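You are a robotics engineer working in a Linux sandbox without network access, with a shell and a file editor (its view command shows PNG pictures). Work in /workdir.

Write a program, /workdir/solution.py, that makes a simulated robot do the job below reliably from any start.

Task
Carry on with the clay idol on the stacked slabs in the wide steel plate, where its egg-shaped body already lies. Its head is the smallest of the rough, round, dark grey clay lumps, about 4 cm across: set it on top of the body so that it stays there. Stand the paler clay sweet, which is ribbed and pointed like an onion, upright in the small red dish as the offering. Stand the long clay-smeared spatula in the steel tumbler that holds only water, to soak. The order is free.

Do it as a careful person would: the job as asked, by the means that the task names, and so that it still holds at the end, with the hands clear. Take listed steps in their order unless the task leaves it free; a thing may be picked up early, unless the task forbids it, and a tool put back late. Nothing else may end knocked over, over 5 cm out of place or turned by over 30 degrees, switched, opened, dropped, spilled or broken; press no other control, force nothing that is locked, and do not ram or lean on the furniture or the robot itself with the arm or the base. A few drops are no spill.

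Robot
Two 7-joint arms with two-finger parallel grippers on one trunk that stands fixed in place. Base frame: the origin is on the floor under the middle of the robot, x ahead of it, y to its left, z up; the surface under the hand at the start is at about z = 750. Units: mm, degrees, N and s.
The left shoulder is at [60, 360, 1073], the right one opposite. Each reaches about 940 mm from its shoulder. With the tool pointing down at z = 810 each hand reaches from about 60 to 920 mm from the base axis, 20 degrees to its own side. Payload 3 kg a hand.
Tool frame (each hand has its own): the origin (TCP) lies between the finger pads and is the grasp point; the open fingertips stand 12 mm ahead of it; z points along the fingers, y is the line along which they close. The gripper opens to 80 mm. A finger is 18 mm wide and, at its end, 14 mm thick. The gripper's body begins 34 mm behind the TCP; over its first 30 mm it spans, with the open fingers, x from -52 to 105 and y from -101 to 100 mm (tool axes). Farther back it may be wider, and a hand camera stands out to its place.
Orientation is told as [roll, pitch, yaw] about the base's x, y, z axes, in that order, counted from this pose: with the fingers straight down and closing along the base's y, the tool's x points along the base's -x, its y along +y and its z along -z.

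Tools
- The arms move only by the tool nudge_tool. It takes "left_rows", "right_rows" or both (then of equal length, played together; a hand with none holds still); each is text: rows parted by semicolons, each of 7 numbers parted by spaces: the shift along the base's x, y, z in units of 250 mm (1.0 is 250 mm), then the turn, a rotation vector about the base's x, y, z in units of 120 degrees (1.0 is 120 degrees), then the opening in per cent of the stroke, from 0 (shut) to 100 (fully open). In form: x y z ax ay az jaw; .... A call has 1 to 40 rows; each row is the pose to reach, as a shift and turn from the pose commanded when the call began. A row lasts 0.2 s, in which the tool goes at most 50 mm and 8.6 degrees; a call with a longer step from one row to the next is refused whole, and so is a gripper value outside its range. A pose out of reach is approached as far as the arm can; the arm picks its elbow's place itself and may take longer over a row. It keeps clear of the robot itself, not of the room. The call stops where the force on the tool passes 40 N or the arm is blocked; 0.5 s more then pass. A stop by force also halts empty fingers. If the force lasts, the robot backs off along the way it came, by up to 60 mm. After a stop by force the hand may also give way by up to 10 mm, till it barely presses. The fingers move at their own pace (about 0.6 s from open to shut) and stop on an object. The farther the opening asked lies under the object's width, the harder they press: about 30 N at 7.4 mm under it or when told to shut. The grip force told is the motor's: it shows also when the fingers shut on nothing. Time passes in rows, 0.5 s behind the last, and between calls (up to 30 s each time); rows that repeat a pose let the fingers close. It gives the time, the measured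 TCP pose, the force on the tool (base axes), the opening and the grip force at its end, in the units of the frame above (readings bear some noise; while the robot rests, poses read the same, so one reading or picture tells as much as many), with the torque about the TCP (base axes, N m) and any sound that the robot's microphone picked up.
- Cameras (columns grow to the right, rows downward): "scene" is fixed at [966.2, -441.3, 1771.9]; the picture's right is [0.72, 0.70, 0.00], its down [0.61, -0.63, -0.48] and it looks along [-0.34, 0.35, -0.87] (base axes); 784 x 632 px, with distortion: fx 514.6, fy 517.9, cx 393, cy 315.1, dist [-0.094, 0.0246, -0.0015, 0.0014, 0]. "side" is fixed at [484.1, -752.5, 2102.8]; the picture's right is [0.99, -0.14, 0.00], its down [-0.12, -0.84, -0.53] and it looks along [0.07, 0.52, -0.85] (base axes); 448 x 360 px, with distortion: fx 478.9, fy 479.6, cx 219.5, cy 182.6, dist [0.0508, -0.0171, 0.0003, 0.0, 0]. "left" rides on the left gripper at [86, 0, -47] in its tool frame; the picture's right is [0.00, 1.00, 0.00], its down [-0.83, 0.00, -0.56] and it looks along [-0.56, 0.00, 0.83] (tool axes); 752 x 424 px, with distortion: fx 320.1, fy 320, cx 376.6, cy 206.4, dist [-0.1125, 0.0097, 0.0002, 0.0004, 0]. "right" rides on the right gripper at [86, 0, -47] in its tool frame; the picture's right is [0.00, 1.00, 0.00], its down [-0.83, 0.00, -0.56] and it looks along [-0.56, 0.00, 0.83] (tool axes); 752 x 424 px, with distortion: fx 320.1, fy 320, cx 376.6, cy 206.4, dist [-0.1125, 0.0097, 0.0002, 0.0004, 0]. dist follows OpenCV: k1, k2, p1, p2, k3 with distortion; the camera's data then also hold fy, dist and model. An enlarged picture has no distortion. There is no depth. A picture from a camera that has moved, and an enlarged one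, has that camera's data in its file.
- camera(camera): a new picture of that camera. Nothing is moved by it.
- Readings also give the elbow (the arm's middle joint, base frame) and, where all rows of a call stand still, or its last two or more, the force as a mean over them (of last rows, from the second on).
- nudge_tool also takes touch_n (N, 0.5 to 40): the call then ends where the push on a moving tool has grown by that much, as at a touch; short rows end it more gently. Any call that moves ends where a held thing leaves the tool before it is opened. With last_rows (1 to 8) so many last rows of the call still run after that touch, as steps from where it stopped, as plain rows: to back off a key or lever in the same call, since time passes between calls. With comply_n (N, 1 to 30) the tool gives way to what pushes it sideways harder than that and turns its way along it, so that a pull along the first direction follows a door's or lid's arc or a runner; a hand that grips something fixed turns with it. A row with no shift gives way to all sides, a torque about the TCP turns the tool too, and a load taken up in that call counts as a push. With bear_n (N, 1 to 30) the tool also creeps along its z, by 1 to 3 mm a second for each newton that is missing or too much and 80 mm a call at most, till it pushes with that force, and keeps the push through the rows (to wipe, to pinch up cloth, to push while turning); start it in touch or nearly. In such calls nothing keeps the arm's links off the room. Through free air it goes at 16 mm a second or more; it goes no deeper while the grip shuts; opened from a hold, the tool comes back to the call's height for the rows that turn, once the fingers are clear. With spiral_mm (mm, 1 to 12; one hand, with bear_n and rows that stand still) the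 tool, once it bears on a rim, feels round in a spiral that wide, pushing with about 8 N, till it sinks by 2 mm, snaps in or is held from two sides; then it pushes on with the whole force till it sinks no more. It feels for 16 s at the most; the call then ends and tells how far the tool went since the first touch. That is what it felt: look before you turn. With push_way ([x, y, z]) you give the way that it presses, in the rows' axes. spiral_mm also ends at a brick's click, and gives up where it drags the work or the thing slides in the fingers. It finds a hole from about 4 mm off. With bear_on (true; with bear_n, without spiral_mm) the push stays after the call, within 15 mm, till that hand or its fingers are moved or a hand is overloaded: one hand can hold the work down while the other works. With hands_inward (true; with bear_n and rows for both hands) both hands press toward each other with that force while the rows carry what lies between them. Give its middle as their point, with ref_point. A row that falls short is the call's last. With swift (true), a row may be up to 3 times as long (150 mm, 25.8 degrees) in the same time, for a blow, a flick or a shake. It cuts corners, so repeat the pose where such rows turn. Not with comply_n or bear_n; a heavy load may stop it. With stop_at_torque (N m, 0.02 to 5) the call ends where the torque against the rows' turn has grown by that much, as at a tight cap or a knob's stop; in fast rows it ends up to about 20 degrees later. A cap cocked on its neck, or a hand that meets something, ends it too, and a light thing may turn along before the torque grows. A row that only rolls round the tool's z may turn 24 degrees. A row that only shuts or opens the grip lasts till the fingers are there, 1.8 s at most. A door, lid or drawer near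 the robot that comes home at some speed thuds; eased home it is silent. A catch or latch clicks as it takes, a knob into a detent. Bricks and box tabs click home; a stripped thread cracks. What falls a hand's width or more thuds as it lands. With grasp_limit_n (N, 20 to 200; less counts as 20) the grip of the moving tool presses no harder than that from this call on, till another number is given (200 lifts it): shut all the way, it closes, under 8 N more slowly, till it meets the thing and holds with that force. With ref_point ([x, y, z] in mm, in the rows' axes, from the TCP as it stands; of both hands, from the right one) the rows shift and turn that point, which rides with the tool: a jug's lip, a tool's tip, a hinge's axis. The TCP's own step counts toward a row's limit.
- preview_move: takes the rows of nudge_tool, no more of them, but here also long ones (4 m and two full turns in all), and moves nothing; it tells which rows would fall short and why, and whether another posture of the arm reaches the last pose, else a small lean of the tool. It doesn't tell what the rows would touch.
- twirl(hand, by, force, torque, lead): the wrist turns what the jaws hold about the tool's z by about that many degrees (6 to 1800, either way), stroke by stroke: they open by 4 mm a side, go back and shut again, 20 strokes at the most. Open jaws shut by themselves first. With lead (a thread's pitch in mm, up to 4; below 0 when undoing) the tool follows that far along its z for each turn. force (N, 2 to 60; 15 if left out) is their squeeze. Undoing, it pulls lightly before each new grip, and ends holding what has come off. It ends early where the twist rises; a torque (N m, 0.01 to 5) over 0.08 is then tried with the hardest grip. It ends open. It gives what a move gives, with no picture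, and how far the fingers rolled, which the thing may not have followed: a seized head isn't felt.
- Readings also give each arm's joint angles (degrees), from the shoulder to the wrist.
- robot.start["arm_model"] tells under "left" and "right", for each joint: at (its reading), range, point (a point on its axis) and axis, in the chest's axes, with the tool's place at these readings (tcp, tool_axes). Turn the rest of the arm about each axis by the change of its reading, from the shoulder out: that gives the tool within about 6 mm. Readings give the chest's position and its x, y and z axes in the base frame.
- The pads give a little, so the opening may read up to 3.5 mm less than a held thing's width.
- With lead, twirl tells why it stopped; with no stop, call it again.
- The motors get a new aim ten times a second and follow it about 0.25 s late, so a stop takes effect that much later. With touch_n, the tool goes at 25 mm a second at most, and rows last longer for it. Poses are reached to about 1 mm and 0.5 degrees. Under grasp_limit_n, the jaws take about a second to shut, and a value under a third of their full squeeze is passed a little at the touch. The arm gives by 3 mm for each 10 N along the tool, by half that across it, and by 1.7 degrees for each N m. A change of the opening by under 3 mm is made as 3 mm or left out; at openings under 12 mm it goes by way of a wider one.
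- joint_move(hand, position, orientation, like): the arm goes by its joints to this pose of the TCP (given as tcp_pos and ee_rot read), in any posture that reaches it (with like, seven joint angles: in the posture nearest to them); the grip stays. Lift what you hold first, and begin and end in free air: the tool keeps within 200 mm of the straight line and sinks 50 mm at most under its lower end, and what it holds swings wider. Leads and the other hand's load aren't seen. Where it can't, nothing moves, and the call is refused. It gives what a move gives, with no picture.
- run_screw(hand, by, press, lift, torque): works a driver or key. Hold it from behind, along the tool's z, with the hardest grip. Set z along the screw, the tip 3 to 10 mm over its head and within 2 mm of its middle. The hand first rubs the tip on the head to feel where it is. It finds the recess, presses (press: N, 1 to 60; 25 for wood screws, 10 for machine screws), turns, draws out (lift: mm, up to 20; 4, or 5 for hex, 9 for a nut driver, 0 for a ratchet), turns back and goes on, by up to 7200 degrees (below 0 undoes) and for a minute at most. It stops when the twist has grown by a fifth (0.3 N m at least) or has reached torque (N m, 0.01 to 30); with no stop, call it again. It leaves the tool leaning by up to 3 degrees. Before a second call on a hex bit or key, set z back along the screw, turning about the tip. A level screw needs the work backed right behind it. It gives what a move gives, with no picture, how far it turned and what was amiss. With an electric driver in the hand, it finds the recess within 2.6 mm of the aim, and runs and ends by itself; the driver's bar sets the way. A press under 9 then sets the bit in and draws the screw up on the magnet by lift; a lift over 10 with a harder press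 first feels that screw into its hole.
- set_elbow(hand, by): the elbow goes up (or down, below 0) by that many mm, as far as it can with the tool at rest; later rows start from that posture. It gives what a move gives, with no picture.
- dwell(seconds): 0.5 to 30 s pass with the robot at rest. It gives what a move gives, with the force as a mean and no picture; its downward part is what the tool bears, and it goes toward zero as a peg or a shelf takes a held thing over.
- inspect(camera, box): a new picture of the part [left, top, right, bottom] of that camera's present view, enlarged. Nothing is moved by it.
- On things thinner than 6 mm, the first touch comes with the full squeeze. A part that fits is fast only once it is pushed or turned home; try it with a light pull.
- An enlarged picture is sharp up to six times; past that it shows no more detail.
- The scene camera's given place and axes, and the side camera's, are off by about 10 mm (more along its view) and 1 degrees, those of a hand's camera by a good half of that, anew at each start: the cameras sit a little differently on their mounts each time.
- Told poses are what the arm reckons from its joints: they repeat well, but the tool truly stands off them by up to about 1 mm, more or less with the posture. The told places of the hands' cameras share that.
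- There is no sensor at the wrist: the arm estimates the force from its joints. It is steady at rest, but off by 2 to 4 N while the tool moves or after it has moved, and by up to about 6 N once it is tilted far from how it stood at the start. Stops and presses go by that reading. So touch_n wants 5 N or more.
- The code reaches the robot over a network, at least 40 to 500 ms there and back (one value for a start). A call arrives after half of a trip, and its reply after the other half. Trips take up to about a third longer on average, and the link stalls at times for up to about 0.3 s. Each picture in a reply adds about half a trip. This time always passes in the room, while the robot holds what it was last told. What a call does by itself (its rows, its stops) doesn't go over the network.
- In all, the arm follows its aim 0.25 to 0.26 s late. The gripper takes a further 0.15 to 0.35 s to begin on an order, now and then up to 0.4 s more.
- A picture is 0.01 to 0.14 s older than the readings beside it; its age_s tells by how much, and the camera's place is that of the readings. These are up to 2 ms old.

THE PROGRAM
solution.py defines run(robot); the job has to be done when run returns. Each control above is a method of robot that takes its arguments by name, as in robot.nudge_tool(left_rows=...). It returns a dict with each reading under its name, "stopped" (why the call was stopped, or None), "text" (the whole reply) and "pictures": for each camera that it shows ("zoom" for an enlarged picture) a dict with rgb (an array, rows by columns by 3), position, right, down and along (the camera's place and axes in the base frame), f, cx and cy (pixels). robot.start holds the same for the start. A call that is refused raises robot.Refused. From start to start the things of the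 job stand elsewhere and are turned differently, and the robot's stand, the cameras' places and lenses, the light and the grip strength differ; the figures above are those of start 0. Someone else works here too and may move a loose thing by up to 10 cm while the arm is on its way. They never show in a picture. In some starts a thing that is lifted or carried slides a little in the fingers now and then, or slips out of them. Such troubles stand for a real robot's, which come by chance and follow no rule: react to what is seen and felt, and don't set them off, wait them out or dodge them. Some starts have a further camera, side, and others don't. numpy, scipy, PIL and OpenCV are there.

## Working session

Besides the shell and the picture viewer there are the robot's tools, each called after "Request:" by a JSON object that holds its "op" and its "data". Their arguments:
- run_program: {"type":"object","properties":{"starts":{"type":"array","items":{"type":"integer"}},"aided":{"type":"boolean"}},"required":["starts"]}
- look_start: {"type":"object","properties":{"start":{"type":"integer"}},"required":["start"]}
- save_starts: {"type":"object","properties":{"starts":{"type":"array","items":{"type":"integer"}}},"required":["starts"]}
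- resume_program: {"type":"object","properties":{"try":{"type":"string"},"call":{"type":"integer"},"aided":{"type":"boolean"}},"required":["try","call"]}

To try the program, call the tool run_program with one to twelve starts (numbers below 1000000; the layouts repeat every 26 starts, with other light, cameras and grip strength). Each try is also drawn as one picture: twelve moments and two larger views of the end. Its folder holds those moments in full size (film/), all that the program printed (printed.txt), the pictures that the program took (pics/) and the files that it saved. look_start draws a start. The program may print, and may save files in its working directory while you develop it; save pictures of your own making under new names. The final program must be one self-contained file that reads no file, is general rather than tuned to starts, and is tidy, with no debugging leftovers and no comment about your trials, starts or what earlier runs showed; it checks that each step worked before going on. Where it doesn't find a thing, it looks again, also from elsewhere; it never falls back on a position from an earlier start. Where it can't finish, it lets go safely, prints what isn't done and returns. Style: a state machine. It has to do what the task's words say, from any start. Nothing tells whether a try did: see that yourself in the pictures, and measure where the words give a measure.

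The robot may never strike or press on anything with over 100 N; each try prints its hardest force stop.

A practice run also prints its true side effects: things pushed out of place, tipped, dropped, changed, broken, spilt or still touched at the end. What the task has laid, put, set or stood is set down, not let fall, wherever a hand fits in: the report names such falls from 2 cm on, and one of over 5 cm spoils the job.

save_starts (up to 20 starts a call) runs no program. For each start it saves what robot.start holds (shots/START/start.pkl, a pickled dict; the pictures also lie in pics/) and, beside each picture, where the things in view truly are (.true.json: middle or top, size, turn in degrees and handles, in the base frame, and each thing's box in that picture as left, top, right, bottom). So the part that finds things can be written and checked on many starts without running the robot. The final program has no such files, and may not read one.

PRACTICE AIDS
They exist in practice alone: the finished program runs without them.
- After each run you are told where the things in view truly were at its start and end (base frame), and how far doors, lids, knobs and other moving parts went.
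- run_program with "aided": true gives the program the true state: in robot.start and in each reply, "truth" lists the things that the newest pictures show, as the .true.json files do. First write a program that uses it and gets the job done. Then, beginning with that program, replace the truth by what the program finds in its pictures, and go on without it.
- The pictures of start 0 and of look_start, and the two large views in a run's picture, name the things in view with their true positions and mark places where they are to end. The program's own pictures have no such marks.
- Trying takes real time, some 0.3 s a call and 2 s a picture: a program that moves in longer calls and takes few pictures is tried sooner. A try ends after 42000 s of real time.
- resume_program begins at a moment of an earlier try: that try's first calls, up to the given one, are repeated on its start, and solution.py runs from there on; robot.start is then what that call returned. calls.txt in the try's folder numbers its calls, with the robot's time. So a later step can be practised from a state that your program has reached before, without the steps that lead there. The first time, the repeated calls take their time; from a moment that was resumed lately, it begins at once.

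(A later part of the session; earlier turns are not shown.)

```bash
cd /workdir; cat my/parts/p3*.py
```

```text
# --------------------------------------------------------------------------- pictures

class Grid:
    """Square cells over the table; rows run along x and columns along y."""

    def __init__(self, low, high, cell):
        self.low, self.cell = np.array(low[:2], float), cell
        self.x, self.y = np.meshgrid(np.arange(low[0], high[0], cell),
                                     np.arange(low[1], high[1], cell), indexing="ij")

    @classmethod
    def around(cls, centre, span, cell):
        return cls(np.subtract(centre[:2], span), np.add(centre[:2], span), cell)

    def points(self, z):
        return np.stack([self.x, self.y, np.broadcast_to(z, self.x.shape)], axis=-1)

    def distance(self, point):
        return np.hypot(self.x - point[0], self.y - point[1])

    def read(self, values, points):
        cells = np.rint((points[..., :2] - self.low) / self.cell).astype(int)
        cells = np.clip(cells, 0, np.array(values.shape) - 1)
        return values[cells[..., 0], cells[..., 1]]


def blur(image, sigma):
    return cv2.GaussianBlur(image.astype(np.float32), (0, 0), sigma)


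class View:
    """A hand camera's picture, split into colour layers that can be read at points in space."""

    def __init__(self, picture, tool, width, blockers, table=None):
        self.rgb, self.tool, self.width, self.blockers = picture["rgb"], tool, width, blockers
        self.told = np.array([picture[name] for name in ("right", "down", "along")], float)
        self.focal = np.array([picture["f"], picture.get("fy", picture["f"])], float)
        self.middle = np.array([picture["cx"], picture["cy"]], float)
        self.dist = np.array(picture.get("dist", np.zeros(5)), float)
        red, green, blue = np.log(blur(self.rgb, 1) + 6).transpose(2, 0, 1)
        self.table = table or self.table_colour(red, green, blue)
        tint, light = (red - blue) / self.table[0], np.exp(red - self.table[1])
        reddish = ramp(red - 2 * green + blue, 0.25, 0.55)
        pale = np.maximum(ramp(tint, 0.6, 0.3), ramp(light, 0.33, 0.23)) * (1 - reddish)
        self.layers = {"red": reddish, "pale": pale, "grey": pale * ramp(light, 1.35, 1.15),
                       "covered": np.maximum(pale, reddish), "tint": tint, "light": light,
                       "shade": (red + green + blue) / 3}
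        self.seat(np.zeros(4))

    @staticmethod
    def table_colour(red, green, blue):
        """The orange top's tint and brightness in this picture."""
        top = (red - green > 0.2) & (red - green < 0.8) & (green - blue > 0.25) & (red > 4.1)
        if top.mean() < 0.01:
            raise Setback("the table is not in sight")
        return np.median((red - blue)[top]), np.median(red[top])

    def seat(self, mount):
        """Take the camera to be shifted and rolled so on its mount."""
        self.eye = self.tool.apply(LENS + mount[:3])
        self.axes = self.told @ turn(self.told[2], mount[3]).T
        self.hidden = None

    def pixels(self, points):
        x, y, z = np.moveaxis((points - self.eye) @ self.axes.T, -1, 0)
        x, y = x / np.maximum(z, 1), y / np.maximum(z, 1)
        r2 = x * x + y * y
        k1, k2, p1, p2 = self.dist[:4]
        near = np.minimum(r2, 4)
        gain = 1 + k1 * near + k2 * near * near
        flat = np.stack([x * gain + 2 * p1 * x * y + p2 * (near + 2 * x * x),
                         y * gain + 2 * p2 * x * y + p1 * (near + 2 * y * y)], axis=-1)
        return np.clip(self.middle + self.focal * flat, -5000, 5000)

    def scale(self, point):
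        """Pixels to a millimetre at that point."""
        return self.focal[0] / max((point - self.eye) @ self.axes[2], 20)

    def hide(self):
        """0 where the picture shows the room, NaN where the robot is in the way."""
        rows, columns = self.rgb.shape[:2]
        pixels = np.stack(np.meshgrid(np.arange(2, columns, 4.0), np.arange(2, rows, 4.0)), axis=-1)
        lens = np.array([[self.focal[0], 0, self.middle[0]], [0, self.focal[1], self.middle[1]], [0, 0, 1]])
        flat = cv2.undistortPoints(pixels.reshape(-1, 1, 2), lens, self.dist)[:, 0]
        rays = unit(np.c_[flat, np.ones(len(flat))] @ self.axes)
        blocked = passes(self.eye, rays, self.blockers).reshape(pixels.shape[:2])
        blocked = cv2.resize(blocked.astype(np.uint8), (columns, rows), interpolation=cv2.INTER_NEAREST)
        return np.where(blocked, np.nan, 0).astype(np.float32)

    def read(self, image, pixels):
        """Values at pixels; NaN outside the picture."""
        where = pixels.astype(np.float32).reshape(-1, pixels.shape[-2], 2)
        values = cv2.remap(image, where, None, cv2.INTER_LINEAR, borderValue=np.nan)
        return values.reshape(pixels.shape[:-1])

    def read_free(self, layer, pixels):
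        """A layer's values at pixels; NaN also where the robot is in the way."""
        if self.hidden is None:
            self.hidden = self.hide()
        return self.read(self.layers[layer], pixels) + self.read(self.hidden, pixels)

    def sample(self, layer, points):
        return self.read_free(layer, self.pixels(points))

    def bring_out_detail(self, point, grain):
        """Add a layer with the texture of that size (mm) at that distance, at even contrast."""
        size = grain * self.scale(point)
        detail = blur(self.layers["shade"], 0.6 * size) - blur(self.layers["shade"], 2.5 * size)
        self.layers["detail"] = detail / np.sqrt(blur(detail ** 2, 3 * size) + 0.008 ** 2)


def passes(eye, rays, balls):
    """Which rays from the eye go through one of the balls."""
    offsets = balls[:, :3] - eye
    along = rays @ offsets.T
    return ((along > 0) & ((offsets ** 2).sum(axis=1) - along ** 2 < balls[:, 3] ** 2)).any(axis=1)


def mean_of(values, missing, axis=None):
    """Mean of the values that are not NaN."""
    count = np.isfinite(values).sum(axis=axis)
    return np.where(count > 0, np.nansum(values, axis=axis) / np.maximum(count, 1), missing)


def climb(score, start, steps):
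    """The nearby parameters that score best."""
    simplex = start + np.vstack([np.zeros(len(start)), np.diag(steps)])
    return minimize(lambda x: -score(x), start, method="Nelder-Mead",
                    options={"initial_simplex": simplex, "xatol": 0.1, "fatol": 0.002}).x


def find_mount(views):
    """Fit the edges of the dark finger pads. Gives their contrast and the camera's shift and roll."""
    def edge(width, out):
        points = [(0, side * (width / 2 + y), out) for side in (-1, 1) for y in range(3, 9)]
        points += [(0, side * (width / 2 + PAD_THICKNESS + 0.75 * out), z)
                   for side in (-1, 1) for z in range(-14, -1, 2)]
        return PAD_EDGE + points

    def contrast(shifts, reach):
        total = 0
        for view in views:
            for sign in (-1, 1):
                pixels = view.pixels(view.tool.apply(edge(view.width, sign * reach) - shifts[:, None]))
                light = np.minimum(view.read(view.layers["light"], pixels), 0.8)
                total = total + sign * mean_of(light, 0.4, axis=1)
        return total / len(views)

    def seated(mount, reach):
        for view in views:
            view.seat(mount)
        return contrast(np.zeros((1, 3)), reach)[0]

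    seated(np.zeros(4), 1)
    shifts = np.mgrid[-18:19:1.5, -15:16:1.5, -18:19:1.5].reshape(3, -1).T
    mount = np.r_[shifts[np.argmax(contrast(shifts, 1.5))], 0]
    for reach in (1.0, 0.4):
        mount = climb(lambda x: 10 * seated(x, reach), mount, [reach] * 4)
    return seated(mount, 1.0), mount


# --------------------------------------------------------------------------- the things

def lathe(*profile):
    """Points on a solid of revolution with this (radius, height) profile."""
    return np.array([radius * heading(angle) + z * UP for radius, z in profile for angle in YAWS])


def rod(*stations):
    """Points on a round rod along x, from (x, z, radius) stations."""
    return np.array([(x, radius * np.cos(a), z + radius * np.sin(a))
                     for x, z, radius in stations for a in np.arange(12) * np.pi / 6])


class Shape(NamedTuple):
    """A thing as the cameras and the planner know it. Its frame starts under it, on the table."""
    layer: str                           # the colour layer that shows it
    level: float                         # height of its outline as seen from above
    parts: list                          # convex point clouds
    balls: np.ndarray
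    turns: bool = False                  # whether its yaw matters


SWEET_BELLY, SWEET_TIP = 11.5, 45.0
DISH_FLOOR, DISH_RIM = TABLE + 6, TABLE + 24
TUMBLER_FLOOR, TUMBLER_RIM = TABLE + 7, TABLE + 98
SPATULA_TIP = np.array([207.0, 0.0, 19.0])
SHAPES = {
    "head": Shape("grey", 17, [lathe((9, 0), (17, 6), (20.5, 14), (20.5, 20), (17, 28), (8, 34))],
                  np.array([[0, 0, 18, 19.5]])),
    "sweet": Shape("grey", 14, [lathe((11, 0), (17, 5), (19, SWEET_BELLY), (18.3, 16.4), (15.8, 22.7),
                                      (2, SWEET_TIP))],
                   np.array([[0, 0, 17, 17], [0, 0, 38, 7.0]])),
    "dish": Shape("red", 24, [lathe((20, 0), (30, 11), (35, 24))], np.array([[0, 0, -9, 33.0]])),
    "tumbler": Shape("pale", 98, [lathe((35, 98))], np.array([[0, 0, 64, 34.0]])),
    "spatula": Shape("grey", 11,
                     [rod((0, 7.2, 4), (5, 7.6, 7), (50, 11.5, 7.3), (92, 16.2, 6.3), (105, 17.6, 4.5)),
                      np.array([(x, side * y, z) for side in (-1, 1) for x, y, z in
                                ((126, 2, 1), (134, 10, 2), (143, 13.5, 4), (205, 3, 18.5), (207, 1, 19))])],
                     np.array([(7, 0, 8, 8), (28, 0, 10, 8), (48, 0, 11, 8), (68, 0, 13, 8), (88, 0, 15, 8),
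                               (106, 0, 17, 7), (125, 0, 7, 7), (145, 0, 13, 13), (165, 0, 11, 11),
                               (183, 0, 14, 8), (200, 0, 17, 6.0)]), turns=True),
}


def middle_of(name, pose):
    return pose.apply(np.vstack(SHAPES[name].parts).mean(axis=0))


def resting(name, pose, floor=TABLE):
    """The pose, raised or lowered till the thing rests on the floor."""
    return pose.shifted((floor - pose.apply(np.vstack(SHAPES[name].parts))[:, 2].min()) * UP)


def outline_match(view, shape, pose):
    """How much more of the thing's colour lies just inside its outline than just outside.

    1 is a perfect match; NaN tells that too little of it is in view.
    """
    samples = []
    for part in shape.parts:
        points = pose.apply(part)
        hull = cv2.convexHull(view.pixels(points).astype(np.float32))[:, 0]
        hull = np.vstack([hull, hull[:1]])
        run = np.r_[0, np.cumsum(np.linalg.norm(np.diff(hull, axis=0), axis=1))]
        if run[-1] < 10:
            return np.nan
        rim = np.stack([np.interp(np.arange(64) * run[-1] / 64, run, axis) for axis in hull.T], axis=1)
        outward = unit((np.roll(rim, -1, axis=0) - np.roll(rim, 1, axis=0))[:, ::-1] * [1, -1] + 1e-9)
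        outward *= np.sign((outward * (rim - rim.mean(axis=0))).sum()) * view.scale(points.mean(axis=0))
        offsets = np.array([-6, -3, -1.2, 1.2, 3, 6])[:, None, None]
        samples.append(view.read_free(shape.layer, rim + offsets * outward))
    samples = np.hstack(samples)
    steps = samples[:3].mean(axis=0) - samples[3:].mean(axis=0)
    return np.nanmean(steps) if np.isfinite(steps).mean() > 0.55 else np.nan


def match(views, shape, pose):
    return float(mean_of(np.array([outline_match(view, shape, pose) for view in views]), -1.0))


def fit(views, shape, pose, turns=False):
    """Slide a thing over the table till its outline fits the views. Gives (match, pose)."""
    views = [view for view in views if np.isfinite(outline_match(view, shape, pose))]
    if not views:
        return -1.0, pose
    pivot = pose.apply(shape.balls[:, :3].mean(axis=0))

    def moved(x):
        swivel = turn(UP, x[2] if len(x) > 2 else 0)
        return Pose(pivot + swivel @ (pose.place - pivot) + [x[0], x[1], 0], swivel @ pose.axes)

    count = 3 if turns or shape.turns else 2
    best = moved(climb(lambda x: match(views, shape, moved(x)), np.zeros(count), [3, 3, 3][:count]))
    return match(views, shape, best), best


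def from_above(views, layer, grid, z, missing):
    """A layer at that height, as the mean over the views."""
    points = grid.points(z)
    return mean_of(np.array([view.sample(layer, points) for view in views]), missing, axis=0)


def stencil(shape, yaw, cell):
    """A filter that answers to the thing's top view, centred on the middle of its balls."""
    centre = shape.balls[:, :3].mean(axis=0)
    parts = [((part - centre) @ turn(UP, yaw).T)[:, 1::-1] / cell for part in shape.parts]
    half = int(np.abs(np.vstack(parts)).max() + 16 / cell)
    mask = np.zeros((2 * half + 1,) * 2, np.uint8)
    for part in parts:
        cv2.fillConvexPoly(mask, cv2.convexHull(np.rint((part + half) * 16).astype(np.int32)), 1, shift=4)
    inside = ndimage.distance_transform_edt(mask) > 1
    away = ndimage.distance_transform_edt(1 - mask) * cell
    around = (away > 4) & (away < 14)
    return (inside / inside.sum() - around / around.sum()).astype(np.float32)


def scan(views, shape, grid, count, allowed):
    """The likeliest places of a thing on the table, fitted. Gives (match, pose), the best first."""
    top = from_above(views, shape.layer, grid, TABLE + shape.level, 0.35).astype(np.float32)
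    yaws = range(0, 360, 5) if shape.turns else [0]
    answers = np.array([cv2.filter2D(top, -1, stencil(shape, yaw, grid.cell)) for yaw in yaws])
    answer, found = answers.max(axis=0) * allowed, []
    for _ in range(count):
        cell = np.unravel_index(np.argmax(answer), answer.shape)
        if answer[cell] < 0.25:
            break
        centre = np.array([grid.x[cell], grid.y[cell], TABLE])
        answer[grid.distance(centre) < 30] = 0
        yaw = yaws[np.argmax(answers[:, cell[0], cell[1]])]
        for axes in (turn(UP, yaw + flip) for flip in ((0, 180) if shape.turns else (0,))):
            origin = centre - axes @ at(shape.balls[:, :3].mean(axis=0), 0)
            found.append(fit(views, shape, Pose(origin, axes)))
    return sorted(found, key=lambda entry: -entry[0])


def ribs(view, centre):
    """Read the shading of a small round thing as ribs that run together in a point.

    Gives the roughness that such ribs do not explain, and the point's offset from the centre.
    """
    across = unit(np.cross(view.axes[1], centre - view.eye))
    plane = np.array([across, unit(np.cross(centre - view.eye, across))])
    spots = np.mgrid[-18:18.1:0.25, -18:18.1:0.25].transpose(1, 2, 0)
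    patch = view.read(view.layers["shade"], view.pixels(centre + spots @ plane))
    patch = np.nan_to_num(patch, nan=float(mean_of(patch, 0.0)))
    detail = blur(patch, 2) - blur(patch, 10)
    slopes = np.stack(np.gradient(detail), axis=-1)[::3, ::3]
    inner = np.linalg.norm(spots[::3, ::3], axis=-1) < 13.5
    spots, slopes = spots[::3, ::3][inner], slopes[inner]
    size = np.linalg.norm(slopes, axis=1, keepdims=True)
    slopes = slopes / (size + np.median(size) + 1e-9)
    tips = np.mgrid[-34:35, -34:35].reshape(2, -1).T + 0.1
    radial = (unit(spots - tips[:, None]) * slopes).sum(axis=2)
    misfit = (radial ** 2).sum(axis=1) / max((slopes ** 2).sum(), 1e-9)
    return float(detail[::3, ::3][inner].std() * np.sqrt(2 * misfit.min())), tips[np.argmin(misfit)] @ plane


# --------------------------------------------------------------------------- the room

def boundary(profile, places, rising):
    """Where a profile of how covered the table is steps up (or down) most, and by how much."""
    window = np.r_[np.ones(12), -np.ones(12)] / 12
    steps = np.convolve(profile, window if rising else -window, mode="valid")
    best = int(np.nanargmax(np.nan_to_num(steps, nan=-1)))
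    return (places[best + 11] + places[best + 12]) / 2, steps[best]


def find_bounds(views):
    """The table's near edge (x) and the wall at its left end (y)."""
    grid = Grid((120, -500), (640, 800), 2.5)
    covered = from_above(views, "covered", grid, TABLE, np.nan)
    edge, clear_edge = boundary(mean_of(covered[:, grid.y[0] < 400], np.nan, axis=1), grid.x[:, 0], False)
    beyond = (grid.x[:, 0] > edge + 20) & (grid.x[:, 0] < edge + 300)
    wall, clear_wall = boundary(mean_of(covered[beyond], np.nan, axis=0), grid.y[0], True)
    if not min(clear_edge, clear_wall) > 0.35:
        raise Setback("the table's edges are not clear")
    return edge, wall


def find_vase(views, grid):
    """Where the tall dark red vase stands, or None: the nearest end of a large red patch."""
    found = []
    for view in views:
        red = np.nan_to_num(view.sample("red", grid.points(TABLE + 30)))
        labels, count = ndimage.label(blur(red, 3) > 0.4)
        for label in range(1, count + 1):
            patch = labels == label
            if patch.sum() * grid.cell ** 2 > 9000:
                reach = grid.distance(view.eye)
                front = patch & (reach < reach[patch].min() + 25)
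                foot = np.array([grid.x[front].mean(), grid.y[front].mean(), 0])
                found.append((patch.sum(), foot + 50 * unit(at(foot - view.eye, 0))))
    return max(found, key=lambda entry: entry[0])[1] if found else None


def find_clutter(views, grid):
    """For each cell, how far it is from the nearest large thing that covers the table."""
    points = grid.points(TABLE + 10)
    covered = np.fmin.reduce([view.sample("covered", points) for view in views])
    large = ndimage.binary_opening(blur(np.nan_to_num(covered), 2) > 0.5, iterations=int(24 / grid.cell))
    return (ndimage.distance_transform_edt(~large) - ndimage.distance_transform_edt(large)) * grid.cell


PLATE_RADIUS, PLATE_RIM = 160.0, TABLE + 20


def find_plate(views, grid):
    """The middle of the wide plate with the blue-grey slabs, and how well it matches."""
    def disc(image, inner, outer):
        half = int(outer / grid.cell) + 1
        reach = np.hypot(*np.mgrid[-half:half + 1, -half:half + 1]) * grid.cell
        ring = ((reach >= inner) & (reach < outer)).astype(np.float32)
        return cv2.filter2D(image.astype(np.float32), -1, ring / ring.sum())

    covered = from_above(views, "covered", grid, PLATE_RIM, 0.5)
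    slabs = ramp(from_above(views, "tint", grid, PLATE_RIM, 0.3), 0.15, -0.05)
    answer = (disc(covered, PLATE_RADIUS - 25, PLATE_RADIUS) - disc(covered, PLATE_RADIUS + 4, PLATE_RADIUS + 25)
              + disc(slabs, 0, 75))
    cell = np.unravel_index(np.argmax(answer), answer.shape)
    return float(answer[cell]), np.array([grid.x[cell], grid.y[cell], TABLE])


def relief(views, grid):
    """Heights of textured surfaces, from where the views agree; NaN where they do not."""
    for view in views:
        view.bring_out_detail(grid.points(TABLE + 50).mean(axis=(0, 1)), grid.cell)
    heights = np.arange(TABLE + 4, TABLE + 116, 1.5)
    scores = []
    for z in heights:
        points = grid.points(z)
        seen = np.nan_to_num([view.sample("detail", points) for view in views])
        power = (seen ** 2).sum(axis=0)
        agree = (seen.sum(axis=0) ** 2 - power) / (len(views) - 1)
        scores.append(blur(agree, 3) / (blur(power, 3) + 0.1 * len(views)))
    return np.where(np.max(scores, axis=0) > 0.5, heights[np.argmax(scores, axis=0)], np.nan)


class Summit(NamedTuple):
    """The highest rounded thing in a relief."""
    top: np.ndarray
    lengthwise: np.ndarray
    area: float
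    spots: np.ndarray                    # points on it ...
    marks: np.ndarray                    # ... and their texture


def find_summit(views, grid):
    heights = ndimage.median_filter(np.nan_to_num(relief(views, grid), nan=TABLE), size=7)
    reach = int(8 / grid.cell)
    disc = np.hypot(*np.mgrid[-reach:reach + 1, -reach:reach + 1]) <= reach + 0.3
    broad = ndimage.grey_opening(ndimage.grey_closing(heights, size=5), footprint=disc, mode="constant")
    peak = np.unravel_index(np.argmax(broad), broad.shape)
    labels, _ = ndimage.label(broad > broad[peak] - 10)
    cap = ndimage.binary_fill_holes(labels == labels[peak])
    spots = grid.points(np.maximum(heights, broad[peak] - 10))[cap]
    lengthwise = np.linalg.eigh(np.cov(spots[:, :2].T))[1][:, 1]
    marks = mean_of(np.array([view.sample("detail", spots) for view in views]), 0.0, axis=0)
    return Summit(at(spots.mean(axis=0), np.percentile(spots[:, 2], 90)), at(lengthwise, 0),
                  cap.sum() * grid.cell ** 2, spots, marks)


def find_again(view, summit):
    """How far a summit lies from where it was measured, by its texture. Gives (likeness, shift)."""
    view.bring_out_detail(summit.top, 1.0)

    def likeness(shifts):
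        seen = view.sample("detail", summit.spots + np.c_[shifts, np.zeros(len(shifts))][:, None])
        marks = np.isfinite(seen) * summit.marks
        seen = np.nan_to_num(seen)
        power = np.sqrt((seen ** 2).sum(axis=1) * (marks ** 2).sum(axis=1))
        return (seen * marks).sum(axis=1) / (power + 0.05 * len(summit.marks))

    shifts = np.mgrid[-12:13, -12:13].reshape(2, -1).T.astype(float)
    shift = climb(lambda x: likeness(x[None])[0], shifts[np.argmax(likeness(shifts))], [0.5, 0.5])
    return float(likeness(shift[None])[0]), at(shift, 0)
```

```bash
cd /workdir; cat my/parts/p4*.py
```

```text
# --------------------------------------------------------------------------- what is where

# Places of the hand cameras for a survey: hand, x, y and the tool's lean. The further ones are
# only used when something is still missing.
SURVEY_HEIGHT = TABLE + 430
STANDS = ([("right", 370, -200, 25), ("left", 370, 200, 25), ("right", 370, -470, 25),
           ("left", 400, 360, 20), ("left", 440, 40, 8)],
          [("left", 300, 0, 30), ("left", 540, 250, 15), ("right", 300, -330, 30),
           ("right", 540, -200, 15), ("right", 500, -600, 15)])
REACH = 700.0                            # how far from a shoulder things are looked for
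GOOD_MATCH = {"head": 0.5, "sweet": 0.55, "dish": 0.45, "tumbler": 0.42, "spatula": 0.55}
ROUGH = 0.048                            # between the sweet's roughness and a lump's
SWEET_LYING = 118.0                      # its tilt when it has fallen over


def viewing(point, distance, slants=(0,), leans=(20, 32, 8)):
    """Ways to put a hand camera at that distance from a point, so far off the vertical."""
    ways = []
    for slant in slants:
        for rank, lean in enumerate(leans):
            if -28 <= slant + lean - LENS_PITCH <= 2:
                for yaw in range(-180, 180, 30):
                    axes = attitude(yaw, lean)
                    eye = point + distance * turn(heading(yaw + 90), -slant) @ UP
                    ways.append(Way(0.5 * rank + abs(slant - slants[0]) / 5, [Pose(eye - axes @ LENS, axes)]))
    return ways


class Scene:
    """Finds the things of the job and keeps the planner's room in step with what is seen."""

    def __init__(self, rig):
        self.rig, self.room = rig, rig.room
        self.poses = {}
        self.plate = None
        self.body = None

    def note(self, name, pose):
        self.poses[name] = pose
        balls = SHAPES[name].balls
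        self.room.put(name, [(x, y, radius + 3, z + radius + 1)
                             for (x, y, z), radius in zip(pose.apply(balls[:, :3]), balls[:, 3])])

    def forget(self, name):
        self.poses.pop(name, None)
        self.room.drop(name)

    def table_grid(self):
        return Grid((self.room.edge - 30, -900), (1050, self.room.wall + 15), 2.5)

    def candidates(self, views, name, count, near=None):
        """The likeliest places of a thing within the arms' reach, or only around a point."""
        grid = self.table_grid() if near is None else Grid.around(near, 150, 2.5)
        reach = np.min([grid.distance(hand.chain.shoulder) for hand in self.rig.hands], axis=0)
        allowed = (reach < REACH) & (grid.x > self.room.edge) & (grid.y < self.room.wall)
        return scan(views, SHAPES[name], grid, count, allowed)

    # the survey

    def stand(self, hand, eye, lean):
        """Bring a hand's camera to a place, looking ahead and down. Tells whether that is possible."""
        axes = attitude(0, lean)
        ways = [Way(0, [Pose(np.array(eye, float) - axes @ LENS, axes)])]
        if hand.try_to_go(ways):
            return True
        hand.other.park()
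        return bool(hand.try_to_go(ways))

    def calibrate(self, hand):
        """Seat a camera by its fingers, seen against the bare front of the table."""
        for x, y, lean in ((290, 200, 35), (330, 120, 45), (290, 280, 40), (370, 200, 25)):
            if self.stand(hand, (x, y * hand.chain.outward, TABLE + 330), lean):
                views = []
                for opening in (45, 80):
                    hand.glide(opening=opening, rest=2)
                    views.append(hand.look())
                contrast, mount = find_mount(views)
                if contrast > 0.3:
                    hand.mount = mount
                    return
        raise Setback(f"the {hand.side} camera does not show its fingers clearly")

    def survey(self, wanted):
        """Look over the whole table for the wanted things, from further places if need be."""
        views = []
        for stands in STANDS:
            for side, x, y, lean in stands:
                hand = getattr(self.rig, side)
                if self.stand(hand, (x, y, SURVEY_HEIGHT), lean):
                    views.append(hand.look())
                if self.room.clutter is None and len(views) >= 2:
                    self.room.edge, self.room.wall = find_bounds(views)
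            if self.room.clutter is None:
                self.furnish(views)
            wanted = self.find_things(views, wanted)
            if not wanted:
                break

    def furnish(self, views):
        """Tell the planner about the things that are no part of the job."""
        grid = self.table_grid()
        self.room.clutter = grid, find_clutter(views, grid)
        vase = find_vase(views, grid)
        if vase is not None:
            self.room.put("vase", [(*vase[:2], 80, TABLE + 430), (*vase[:2], 150, TABLE + 750, TABLE + 380)])

    def find_things(self, views, wanted):
        """Note the wanted things that the views show, and give those that they do not."""
        if self.plate is None:
            likeness, centre = find_plate(views, self.table_grid())
            if likeness > 1.0:
                self.plate = centre
                self.room.put("plate", [(*centre[:2], PLATE_RADIUS + 3, PLATE_RIM)])
                self.room.put("idol", [(*centre[:2], 75, TABLE + 105)])
        for name in wanted & {"dish", "tumbler", "spatula"}:
            if not self.take_best(name, views):
                self.poses.pop(name, None)
        round_ones = wanted & {"head", "sweet"}
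        for name in round_ones:
            self.forget(name)
        for likeness, pose in self.candidates(views, "sweet", 6) if round_ones else ():
            if round_ones and likeness > 0.3 and not self.is_taken(pose.place):
                round_ones -= self.examine(pose.place, round_ones)
        return wanted - self.known()

    def known(self):
        return set(self.poses) | ({"plate"} if self.plate is not None else set())

    def take_best(self, name, views, near=None, margin=0.0):
        """Note a thing where it matches best. Tells whether it matches well there."""
        for likeness, pose in self.candidates(views, name, 3 if near is None else 1, near)[:1]:
            if likeness > GOOD_MATCH[name] + margin:
                self.note(name, pose)
                return True
        return False

    def is_taken(self, point):
        """Whether a known thing lies there, so that it cannot be a loose lump or sweet."""
        return self.room.gaps(at(point, TABLE + 5)[None], np.zeros(1), ("dish",))[0] < 6

    # closer looks

    def bring_camera(self, ways, point, hands=None):
        """Take one of the ways with whichever hand can, and give that hand."""
        for hand in hands or self.rig.nearest_first(point):
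            if hand.can_do(ways, Setting(beside=PARKED)):
                hand.other.park()
                if hand.try_to_go(ways):
                    return hand
        raise Setback("no camera can be brought there")

    def look_down_on(self, point, height=215):
        point = at(point, TABLE)
        ways = [way for extra in (0, 60, 130)
                for way in (Way(way.cost + extra / 30, way.poses)
                            for way in viewing(point, height + extra, (0, 10, -10, -20)))]
        hand = self.bring_camera(ways, point)
        return hand, hand.look()

    def examine(self, point, wanted):
        """Look closely at the small round things near a point; note and give the wanted ones."""
        hand, view = self.look_down_on(point)
        found = set()
        for likeness, pose in self.candidates([view], "sweet", 3, point):
            if likeness > 0.45 and wanted - found and not self.is_taken(pose.place):
                name, pose = self.tell_apart(hand.zoom(view, pose.apply(15 * UP), 42), pose)
                if name in wanted and name not in found:
                    self.note(name, pose)
                    found.add(name)
        return found

    def tell_apart(self, view, rough):
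        """The head or the sweet, and its pose; None for what is neither."""
        dish = self.poses.get("dish")
        floor = DISH_FLOOR if dish is not None and apart(dish.place, rough.place) < 30 else TABLE
        likeness, upright = fit([view], SHAPES["sweet"], rough.at_height(floor))
        belly = upright.apply(SWEET_BELLY * UP)
        roughness, tip = ribs(view, belly)
        if roughness > ROUGH:
            likeness, pose = fit([view], SHAPES["head"], upright)
            return "head" if likeness > GOOD_MATCH["head"] else None, pose
        sight = unit(view.eye - belly)
        astray = tip - (SWEET_TIP - SWEET_BELLY) * (UP - sight * sight[2])
        options = [(likeness + 0.1 * (np.linalg.norm(astray) < 10), upright)]
        tilts = (SWEET_LYING,) if floor == TABLE else (35, 70, 100)
        for angle in tilts if np.linalg.norm(astray) > 6 else ():
            for yaw in (0, 180):
                axes = turn(UP, bearing(astray) + yaw) @ turn([0, 1, 0], angle)
                pose = resting("sweet", Pose(belly - 14 * axes[:, 2], axes), floor)
                options.append(fit([view], SHAPES["sweet"], pose, turns=True))
        likeness, pose = max(options, key=lambda option: option[0])
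        return "sweet" if likeness > GOOD_MATCH["sweet"] else None, pose

    def follow(self, view, name):
        """Check a thing against a new picture, as it may have been moved. Tells whether it is seen."""
        shape, pose = SHAPES[name], self.poses[name]
        if np.isnan(outline_match(view, shape, pose)):
            shape = shape._replace(parts=shape.parts[:1])
        likeness, fitted = fit([view], shape, pose)
        if likeness > GOOD_MATCH[name] + 0.2:
            self.note(name, fitted)
            return True
        inside = view.sample(shape.layer, pose.apply(np.vstack(shape.parts) * 0.7
                                                     + np.vstack(shape.parts).mean(axis=0) * 0.3))
        return likeness > 0.25 and mean_of(inside, 0.0) > 0.6

    def watch_neighbours(self, view, but):
        """Note where the dish and the tumbler are now, if the picture shows them elsewhere."""
        for name in {"dish", "tumbler"} & set(self.poses) - {but}:
            if match([view], SHAPES[name], self.poses[name]) < 0.3:
                self.take_best(name, [view], self.poses[name].place, margin=0.2)

    # the idol

    def stereo(self, point, height, zoom=None):
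        """Four pictures of a place from the corners of a small square above it."""
        corners = np.array([(28, 28, 0), (-28, 28, 0), (-28, -28, 0), (28, -28, 0)], float)
        ways = [Way(way.cost, [way.poses[0].shifted(corner) for corner in corners])
                for way in viewing(at(point, TABLE), height, (0, 10), (28, 20))]
        hand = self.bring_camera(ways, point, [self.rig.left, self.rig.right])
        first, views = hand.pose, []
        for corner in corners:
            if views:
                hand.move(first.shifted(corner - corners[0]), rest=2)
            view = hand.look()
            views.append(hand.zoom(view, at(point, TABLE + 60), zoom) if zoom else view)
        return views

    def summit_near(self, point):
        return find_summit(self.stereo(point, 270, zoom=55), Grid.around(point, 55, 1.0))

    def find_body(self):
        """Measure the egg-shaped body, the highest thing on the slabs."""
        grid = Grid.around(self.plate, 85, 1.5)
        rough = find_summit(self.stereo(self.plate, 330), grid)
        body = self.summit_near(rough.top)
        if not (TABLE + 45 < body.top[2] < TABLE + 85 and 700 < body.area < 3000):
            raise Setback("the idol's body is not clear")
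        self.body = body
        self.room.put("idol", [(*(body.top + s * body.lengthwise)[:2], 23, body.top[2] + 2) for s in (-12, 12)])
```

```bash
cd /workdir; cat my/parts/p5*.py
```

```text
# --------------------------------------------------------------------------- the three errands

def hovering(pose, height):
    """Poses that lead down to a grasp or a place, which the camera sees from the first two."""
    near = pose.backed(40)
    high = near.backed(20)
    return [high.at_height(max(height, high.place[2] + 20)), near, pose]


class Errand:
    """Bringing one thing to its place. A grip is the thing's pose in the tool frame."""

    name = ""
    duty = ""
    needs = ()                           # what else has to be found for it
    beside_target = ()                   # what the hand may come close to when it sets the thing down
    opening = 56.0
    least_width = 0.0                    # the jaws stand at least this far apart on the thing
    force = 25

    def __init__(self, scene):
        self.scene, self.room = scene, scene.room

    @property
    def pose(self):
        return self.scene.poses[self.name]

    def prepare(self):
        """Measure what the survey does not tell about the thing's place."""

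    def load(self, grip):
        balls = SHAPES[self.name].balls
        return np.c_[grip.apply(balls[:, :3]), balls[:, 3] - 3]

    def setting(self, grip, ignore):
        return Setting(self.least_width + 12, self.load(grip), (self.name, *ignore), PARKED)

    def close(self, hand):
        hand.glide(opening=0, grasp_limit_n=self.force, rest=1)

    def is_held(self, hand):
        return hand.width > self.least_width and hand.squeeze > 2

    def let_go(self, hand):
        hand.glide(opening=hand.width + 6, rest=1)
        hand.load = NO_LOAD
        hand.glide(opening=self.opening)

    def lower(self, hand, pose, early):
        """Go down to a pose till something is felt; that must not be more than `early` before it."""
        stopped = hand.glide(pose, pace=2, touch_n=5)
        if not self.is_held(hand):
            raise Setback(f"the {self.name} has slipped out")
        if np.linalg.norm(hand.pose.place - pose.place) > early:
            raise Setback(f"the {self.name} met something on its way down")
        return bool(stopped)

    def turned_ways(self, tool):
        """How the hand may be turned about its closing axis to lay the thing down, with costs."""
        return [(0, tool)]

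    def resting_places(self, grip, tool):
        """Ways to lay the thing down on a free part of the table that both hands can reach."""
        spots = np.mgrid[330:520:30, -330:340:30].reshape(2, -1).T.astype(float)
        spots = np.c_[spots, np.full(len(spots), TABLE + 10)]
        spots = spots[spots[:, 0] > self.room.edge + 90]
        room = np.minimum(self.room.gaps(spots, 0, (self.name,)), self.room.clutter_gaps(spots, 0))
        costs = 6 * ramp(room, 140, 40) + np.hypot(spots[:, 0] - 420, spots[:, 1]) / 150
        ways = []
        for k in np.argsort(costs)[:10]:
            for extra, turned in self.turned_ways(tool):
                for yaw in range(-180, 180, 30):
                    thing = turned.yawed(yaw) @ grip
                    thing = resting(self.name, thing.shifted(at(spots[k] - middle_of(self.name, thing), 0)))
                    end = (thing @ grip.inverse()).shifted(UP)
                    ways.append(Way(costs[k] + extra, [end.shifted(115 * UP), end.shifted(15 * UP), end]))
        return ways


class HeadErrand(Errand):
    name, duty = "head", "the head is not on the idol's body"
    needs, beside_target = ("plate",), ("idol",)
    least_width = 27.0

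    def prepare(self):
        if self.scene.body is None:
            self.scene.find_body()

    def grasps(self):
        return [Way(abs(lean) / 12, hovering(Pose(self.pose.apply(18.5 * UP), attitude(yaw, lean)),
                                             SWING_FLOOR + 30 + max(lean, -2 * lean) / 3))
                for lean in (0, 10, -10, 20, -18, 30, 36, 42) for yaw in YAWS]

    def close(self, hand):
        """The clay is soft, so the jaws close in small steps till they just press on it."""
        for opening in np.arange(45, self.least_width, -3.1):
            hand.glide(opening=opening, grasp_limit_n=20)
            if hand.squeeze > 4:
                hand.glide(rest=1)
                if hand.squeeze > 4:
                    return

    def is_held(self, hand):
        return hand.width > self.least_width and hand.squeeze > 0.8

    def deliveries(self, grip, tool):
        body, ways = self.scene.body, []
        for yaw in YAWS:
            turned = tool.yawed(yaw)
            end = turned.shifted(body.top - (turned @ grip).place)
            low = end.shifted(14 * UP).backed(18)
            ways.append(Way(2 * abs(turned.axes[:, 1] @ body.lengthwise),
                            [low.shifted(45 * UP), low, end.shifted(10 * UP), end]))
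        return ways

    def set_down(self, hand, way):
        _, low, over, end = way.poses
        hand.creep(low)
        view = hand.look()
        likeness, shift = find_again(hand.zoom(view, self.scene.body.top, 40), self.scene.body)
        if likeness < 0.3:
            self.scene.body = None
            raise Setback("the body is not where it was")
        hand.creep(over.shifted(shift))
        if not self.lower(hand, end.shifted(shift - 10 * UP), early=20):
            raise Setback("the head did not meet the body")
        hand.glide(hand.pose.shifted(-4 * UP), pace=2, rest=3)
        hand.glide(hand.pose.shifted(3 * UP), pace=2)
        self.let_go(hand)
        self.scene.note("head", Pose(self.scene.body.top + shift))
        hand.move(hand.pose.shifted(20 * UP).backed(40), pace=10)

    def is_done(self):
        body = self.scene.body
        summit = self.scene.summit_near(body.top)
        return summit.top[2] > body.top[2] + 22 and apart(summit.top, body.top) < 20


class SweetErrand(Errand):
    name, duty = "sweet", "the sweet does not stand in the red dish"
    needs, beside_target = ("dish",), ("dish",)
    least_width = 28.0

    def grasps(self):
        """Upright, it is taken by its belly from any side; fallen, so that it can be turned up."""
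        axis = self.pose.axes[:, 2]
        if tilt(axis) < 15:
            choices = [(abs(lean) / 10, yaw, lean) for lean in (0, 10, -10, 20, 30, 38) for yaw in YAWS]
        else:
            choices = [((45 - lean if yaw == 0 else lean + 25) / 8, bearing(axis) + yaw, lean)
                       for lean in range(-25, 46, 5) for yaw in (0, 180)]
        belly = self.pose.apply(SWEET_BELLY * UP)
        dish = self.scene.poses.get("dish")
        in_dish = dish is not None and apart(dish.place, belly) < 30
        tips = max(belly[2] - (2 if tilt(axis) < 15 else 9), DISH_RIM + 1.5 if in_dish else 0)
        ways = []
        for cost, yaw, lean in choices:
            axes = attitude(yaw, lean)
            rise = tips + fingertip_drop(axes) - belly[2]
            place = belly + rise * (UP - axes[:, 2]) / (1 + abs(axes[2, 2]))
            ways.append(Way(cost, hovering(Pose(place, axes), SWING_FLOOR + 30 + max(lean, -2 * lean) / 3)))
        return ways

    def turned_ways(self, tool):
        return [(0, Pose(tool.place, turn(tool.axes[:, 1], angle) @ tool.axes)) for angle in range(-75, 76, 5)]

    def resting_places(self, grip, tool):
        ways = super().resting_places(grip, tool)
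        tilts = [tilt((way.poses[-1] @ grip).axes[:, 2]) for way in ways]
        limit = max(tilt((tool @ grip).axes[:, 2]) - 30, 1)
        return [Way(way.cost + angle / 3, way.poses) for way, angle in zip(ways, tilts) if angle < limit]

    def deliveries(self, grip, tool):
        """The fingers do not fit into the dish: they stop just over its rim."""
        dish, ways = self.scene.poses["dish"], []
        for _, leaned in self.turned_ways(tool):
            angle = tilt((leaned @ grip).axes[:, 2])
            for yaw in YAWS if angle < 4 else ():
                turned = leaned.yawed(yaw)
                end = turned.shifted(dish.place - (turned @ grip).place)
                end = end.at_height(max(end.place[2] + DISH_FLOOR - TABLE,
                                        DISH_RIM + 1 + fingertip_drop(end.axes)))
                over = end.shifted(12 * UP)
                ways.append(Way(0, [over.backed(35).at_height(SWING_FLOOR + 38), over.backed(35), over, end]))
        return ways

    def set_down(self, hand, way):
        planned = self.scene.poses["dish"].place
        for pose in way.poses[1:3]:
            if not self.scene.follow(hand.look(), "dish"):
                raise Setback("the dish is not where it was")
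            shift = self.scene.poses["dish"].place - planned
            if not hand.can_glide([way.poses[-1].shifted(shift)], Setting(ignore=self.beside_target)):
                raise Setback("the way to the dish is not free")
            hand.creep(pose.shifted(shift))
        self.lower(hand, way.poses[-1].shifted(shift), early=11)
        self.let_go(hand)
        self.scene.note("sweet", Pose(at(planned + shift, DISH_FLOOR)))
        hand.move(hand.pose.backed(40), pace=10)

    def is_done(self):
        dish = self.scene.poses["dish"]
        self.scene.forget("sweet")
        if not self.scene.examine(dish.place, {"sweet"}):
            return False
        return apart(self.pose.place, dish.place) < 18 and tilt(self.pose.axes[:, 2]) < 15


class SpatulaErrand(Errand):
    name, duty = "spatula", "the spatula does not stand in the tumbler"
    needs, beside_target = ("tumbler",), ("tumbler",)
    opening, least_width, force = 36.0, 6.0, 45

    def grasps(self):
        """By the handle, best with the fingers leaning toward the blade."""
        ways = []
        for along in (60, 45, 75, 88):
            for flip, sign in ((180, 1), (0, -1)):
                for lean in (-18, -10, 0, 10, 20, 28, 35):
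                    axes = attitude(bearing(self.pose.axes[:, 0]) + flip, lean)
                    grasp = Pose(self.pose.apply([along, 0, 0]), axes)
                    grasp = grasp.at_height(TABLE + max(7.5 + along / 10, 2.5 + fingertip_drop(axes)))
                    cost = (35 - sign * lean) / 12 + abs(along - 60) / 15
                    ways.append(Way(cost, [grasp.shifted(125 * UP), grasp.shifted(40 * UP), grasp]))
        return ways

    def deliveries(self, grip, tool):
        """Blade first, leaning a little, through the middle of the tumbler to its floor."""
        middle, ways = self.scene.poses["tumbler"].apply(53 * UP), []
        for cost, lean in ((0, 17), (0.7, 10), (1, 21)):
            for yaw in YAWS:
                axes = turn(UP, yaw) @ turn([0, 1, 0], 92.5 - lean)
                down = turn(UP, yaw) @ turn([0, 1, 0], -lean) @ -UP
                tip = middle + down * (middle[2] - TUMBLER_FLOOR - 1) / -down[2]
                end = Pose(tip - axes @ SPATULA_TIP, axes) @ grip.inverse()
                inside = end.shifted(-65 * down)
                ways.append(Way(cost, [inside.shifted(55 * UP), inside, end]))
        return ways

    def watch(self, hand, way):
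        """The carrying hand cannot see the tumbler, so the other one looks at it from the side."""
        mouth = self.scene.poses["tumbler"].apply(SHAPES["tumbler"].parts[0])
        centre, carrier = mouth.mean(axis=0), np.c_[hand.body()][:-len(hand.load)]
        ways = [view for distance in (270, 340, 420)
                for view in viewing(centre, distance, (35, 45, 25), (0, -12, 10))
                if not passes(view.poses[0].apply(LENS), unit(mouth - view.poses[0].apply(LENS)), carrier).any()]
        lowered = hand.follow(hand.posture[None], stack([hand.pose]), stack([way.poses[-1]]), Setting())[0][0]
        for _, (_, posture) in zip(range(12), hand.other.rank(ways)):
            if hand.other.clearance(posture[None], Setting(beside=lowered))[0] > 0 and hand.other.travel(posture):
                view = hand.other.look()
                if self.scene.follow(view, "tumbler") or self.scene.take_best("tumbler", [view], centre):
                    return
        raise Setback("the tumbler is not where it was")

    def set_down(self, hand, way):
        planned = self.scene.poses["tumbler"].place
        self.watch(hand, way)
        shift = self.scene.poses["tumbler"].place - planned
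        over, inside, end = (pose.shifted(shift) for pose in way.poses)
        if not hand.can_glide([over, inside, end], Setting(ignore=self.beside_target)):
            raise Setback("the way to the tumbler is not free")
        hand.creep(over)
        hand.creep(inside)
        hand.creep(Pose((inside.place + end.place) / 2, end.axes))
        self.lower(hand, end, early=35)
        self.let_go(hand)
        hand.move(hand.pose.backed(60), pace=10)
        self.room.put("spatula", [(*(planned + shift)[:2], 85, TUMBLER_RIM + 95)])
        hand.withdraw(70)

    def is_done(self):
        """Its handle has to show above the tumbler's rim, leaning on it."""
        tumbler = self.scene.poses["tumbler"].place
        handle = Shape("grey", 0, [rod((40, 0, 6.5), (100, 0, 7))], NO_LOAD)
        for height in (340, 420):
            _, view = self.scene.look_down_on(tumbler, height)
            for yaw in range(0, 360, 4):
                for lean in (14, 20, 26, 32):
                    rest = at(tumbler + 26 * heading(yaw), TUMBLER_RIM)
                    if match([view], handle, Pose(rest, turn(UP, yaw) @ turn([0, 1, 0], lean - 90))) > 0.45:
                        return True
        return False
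```

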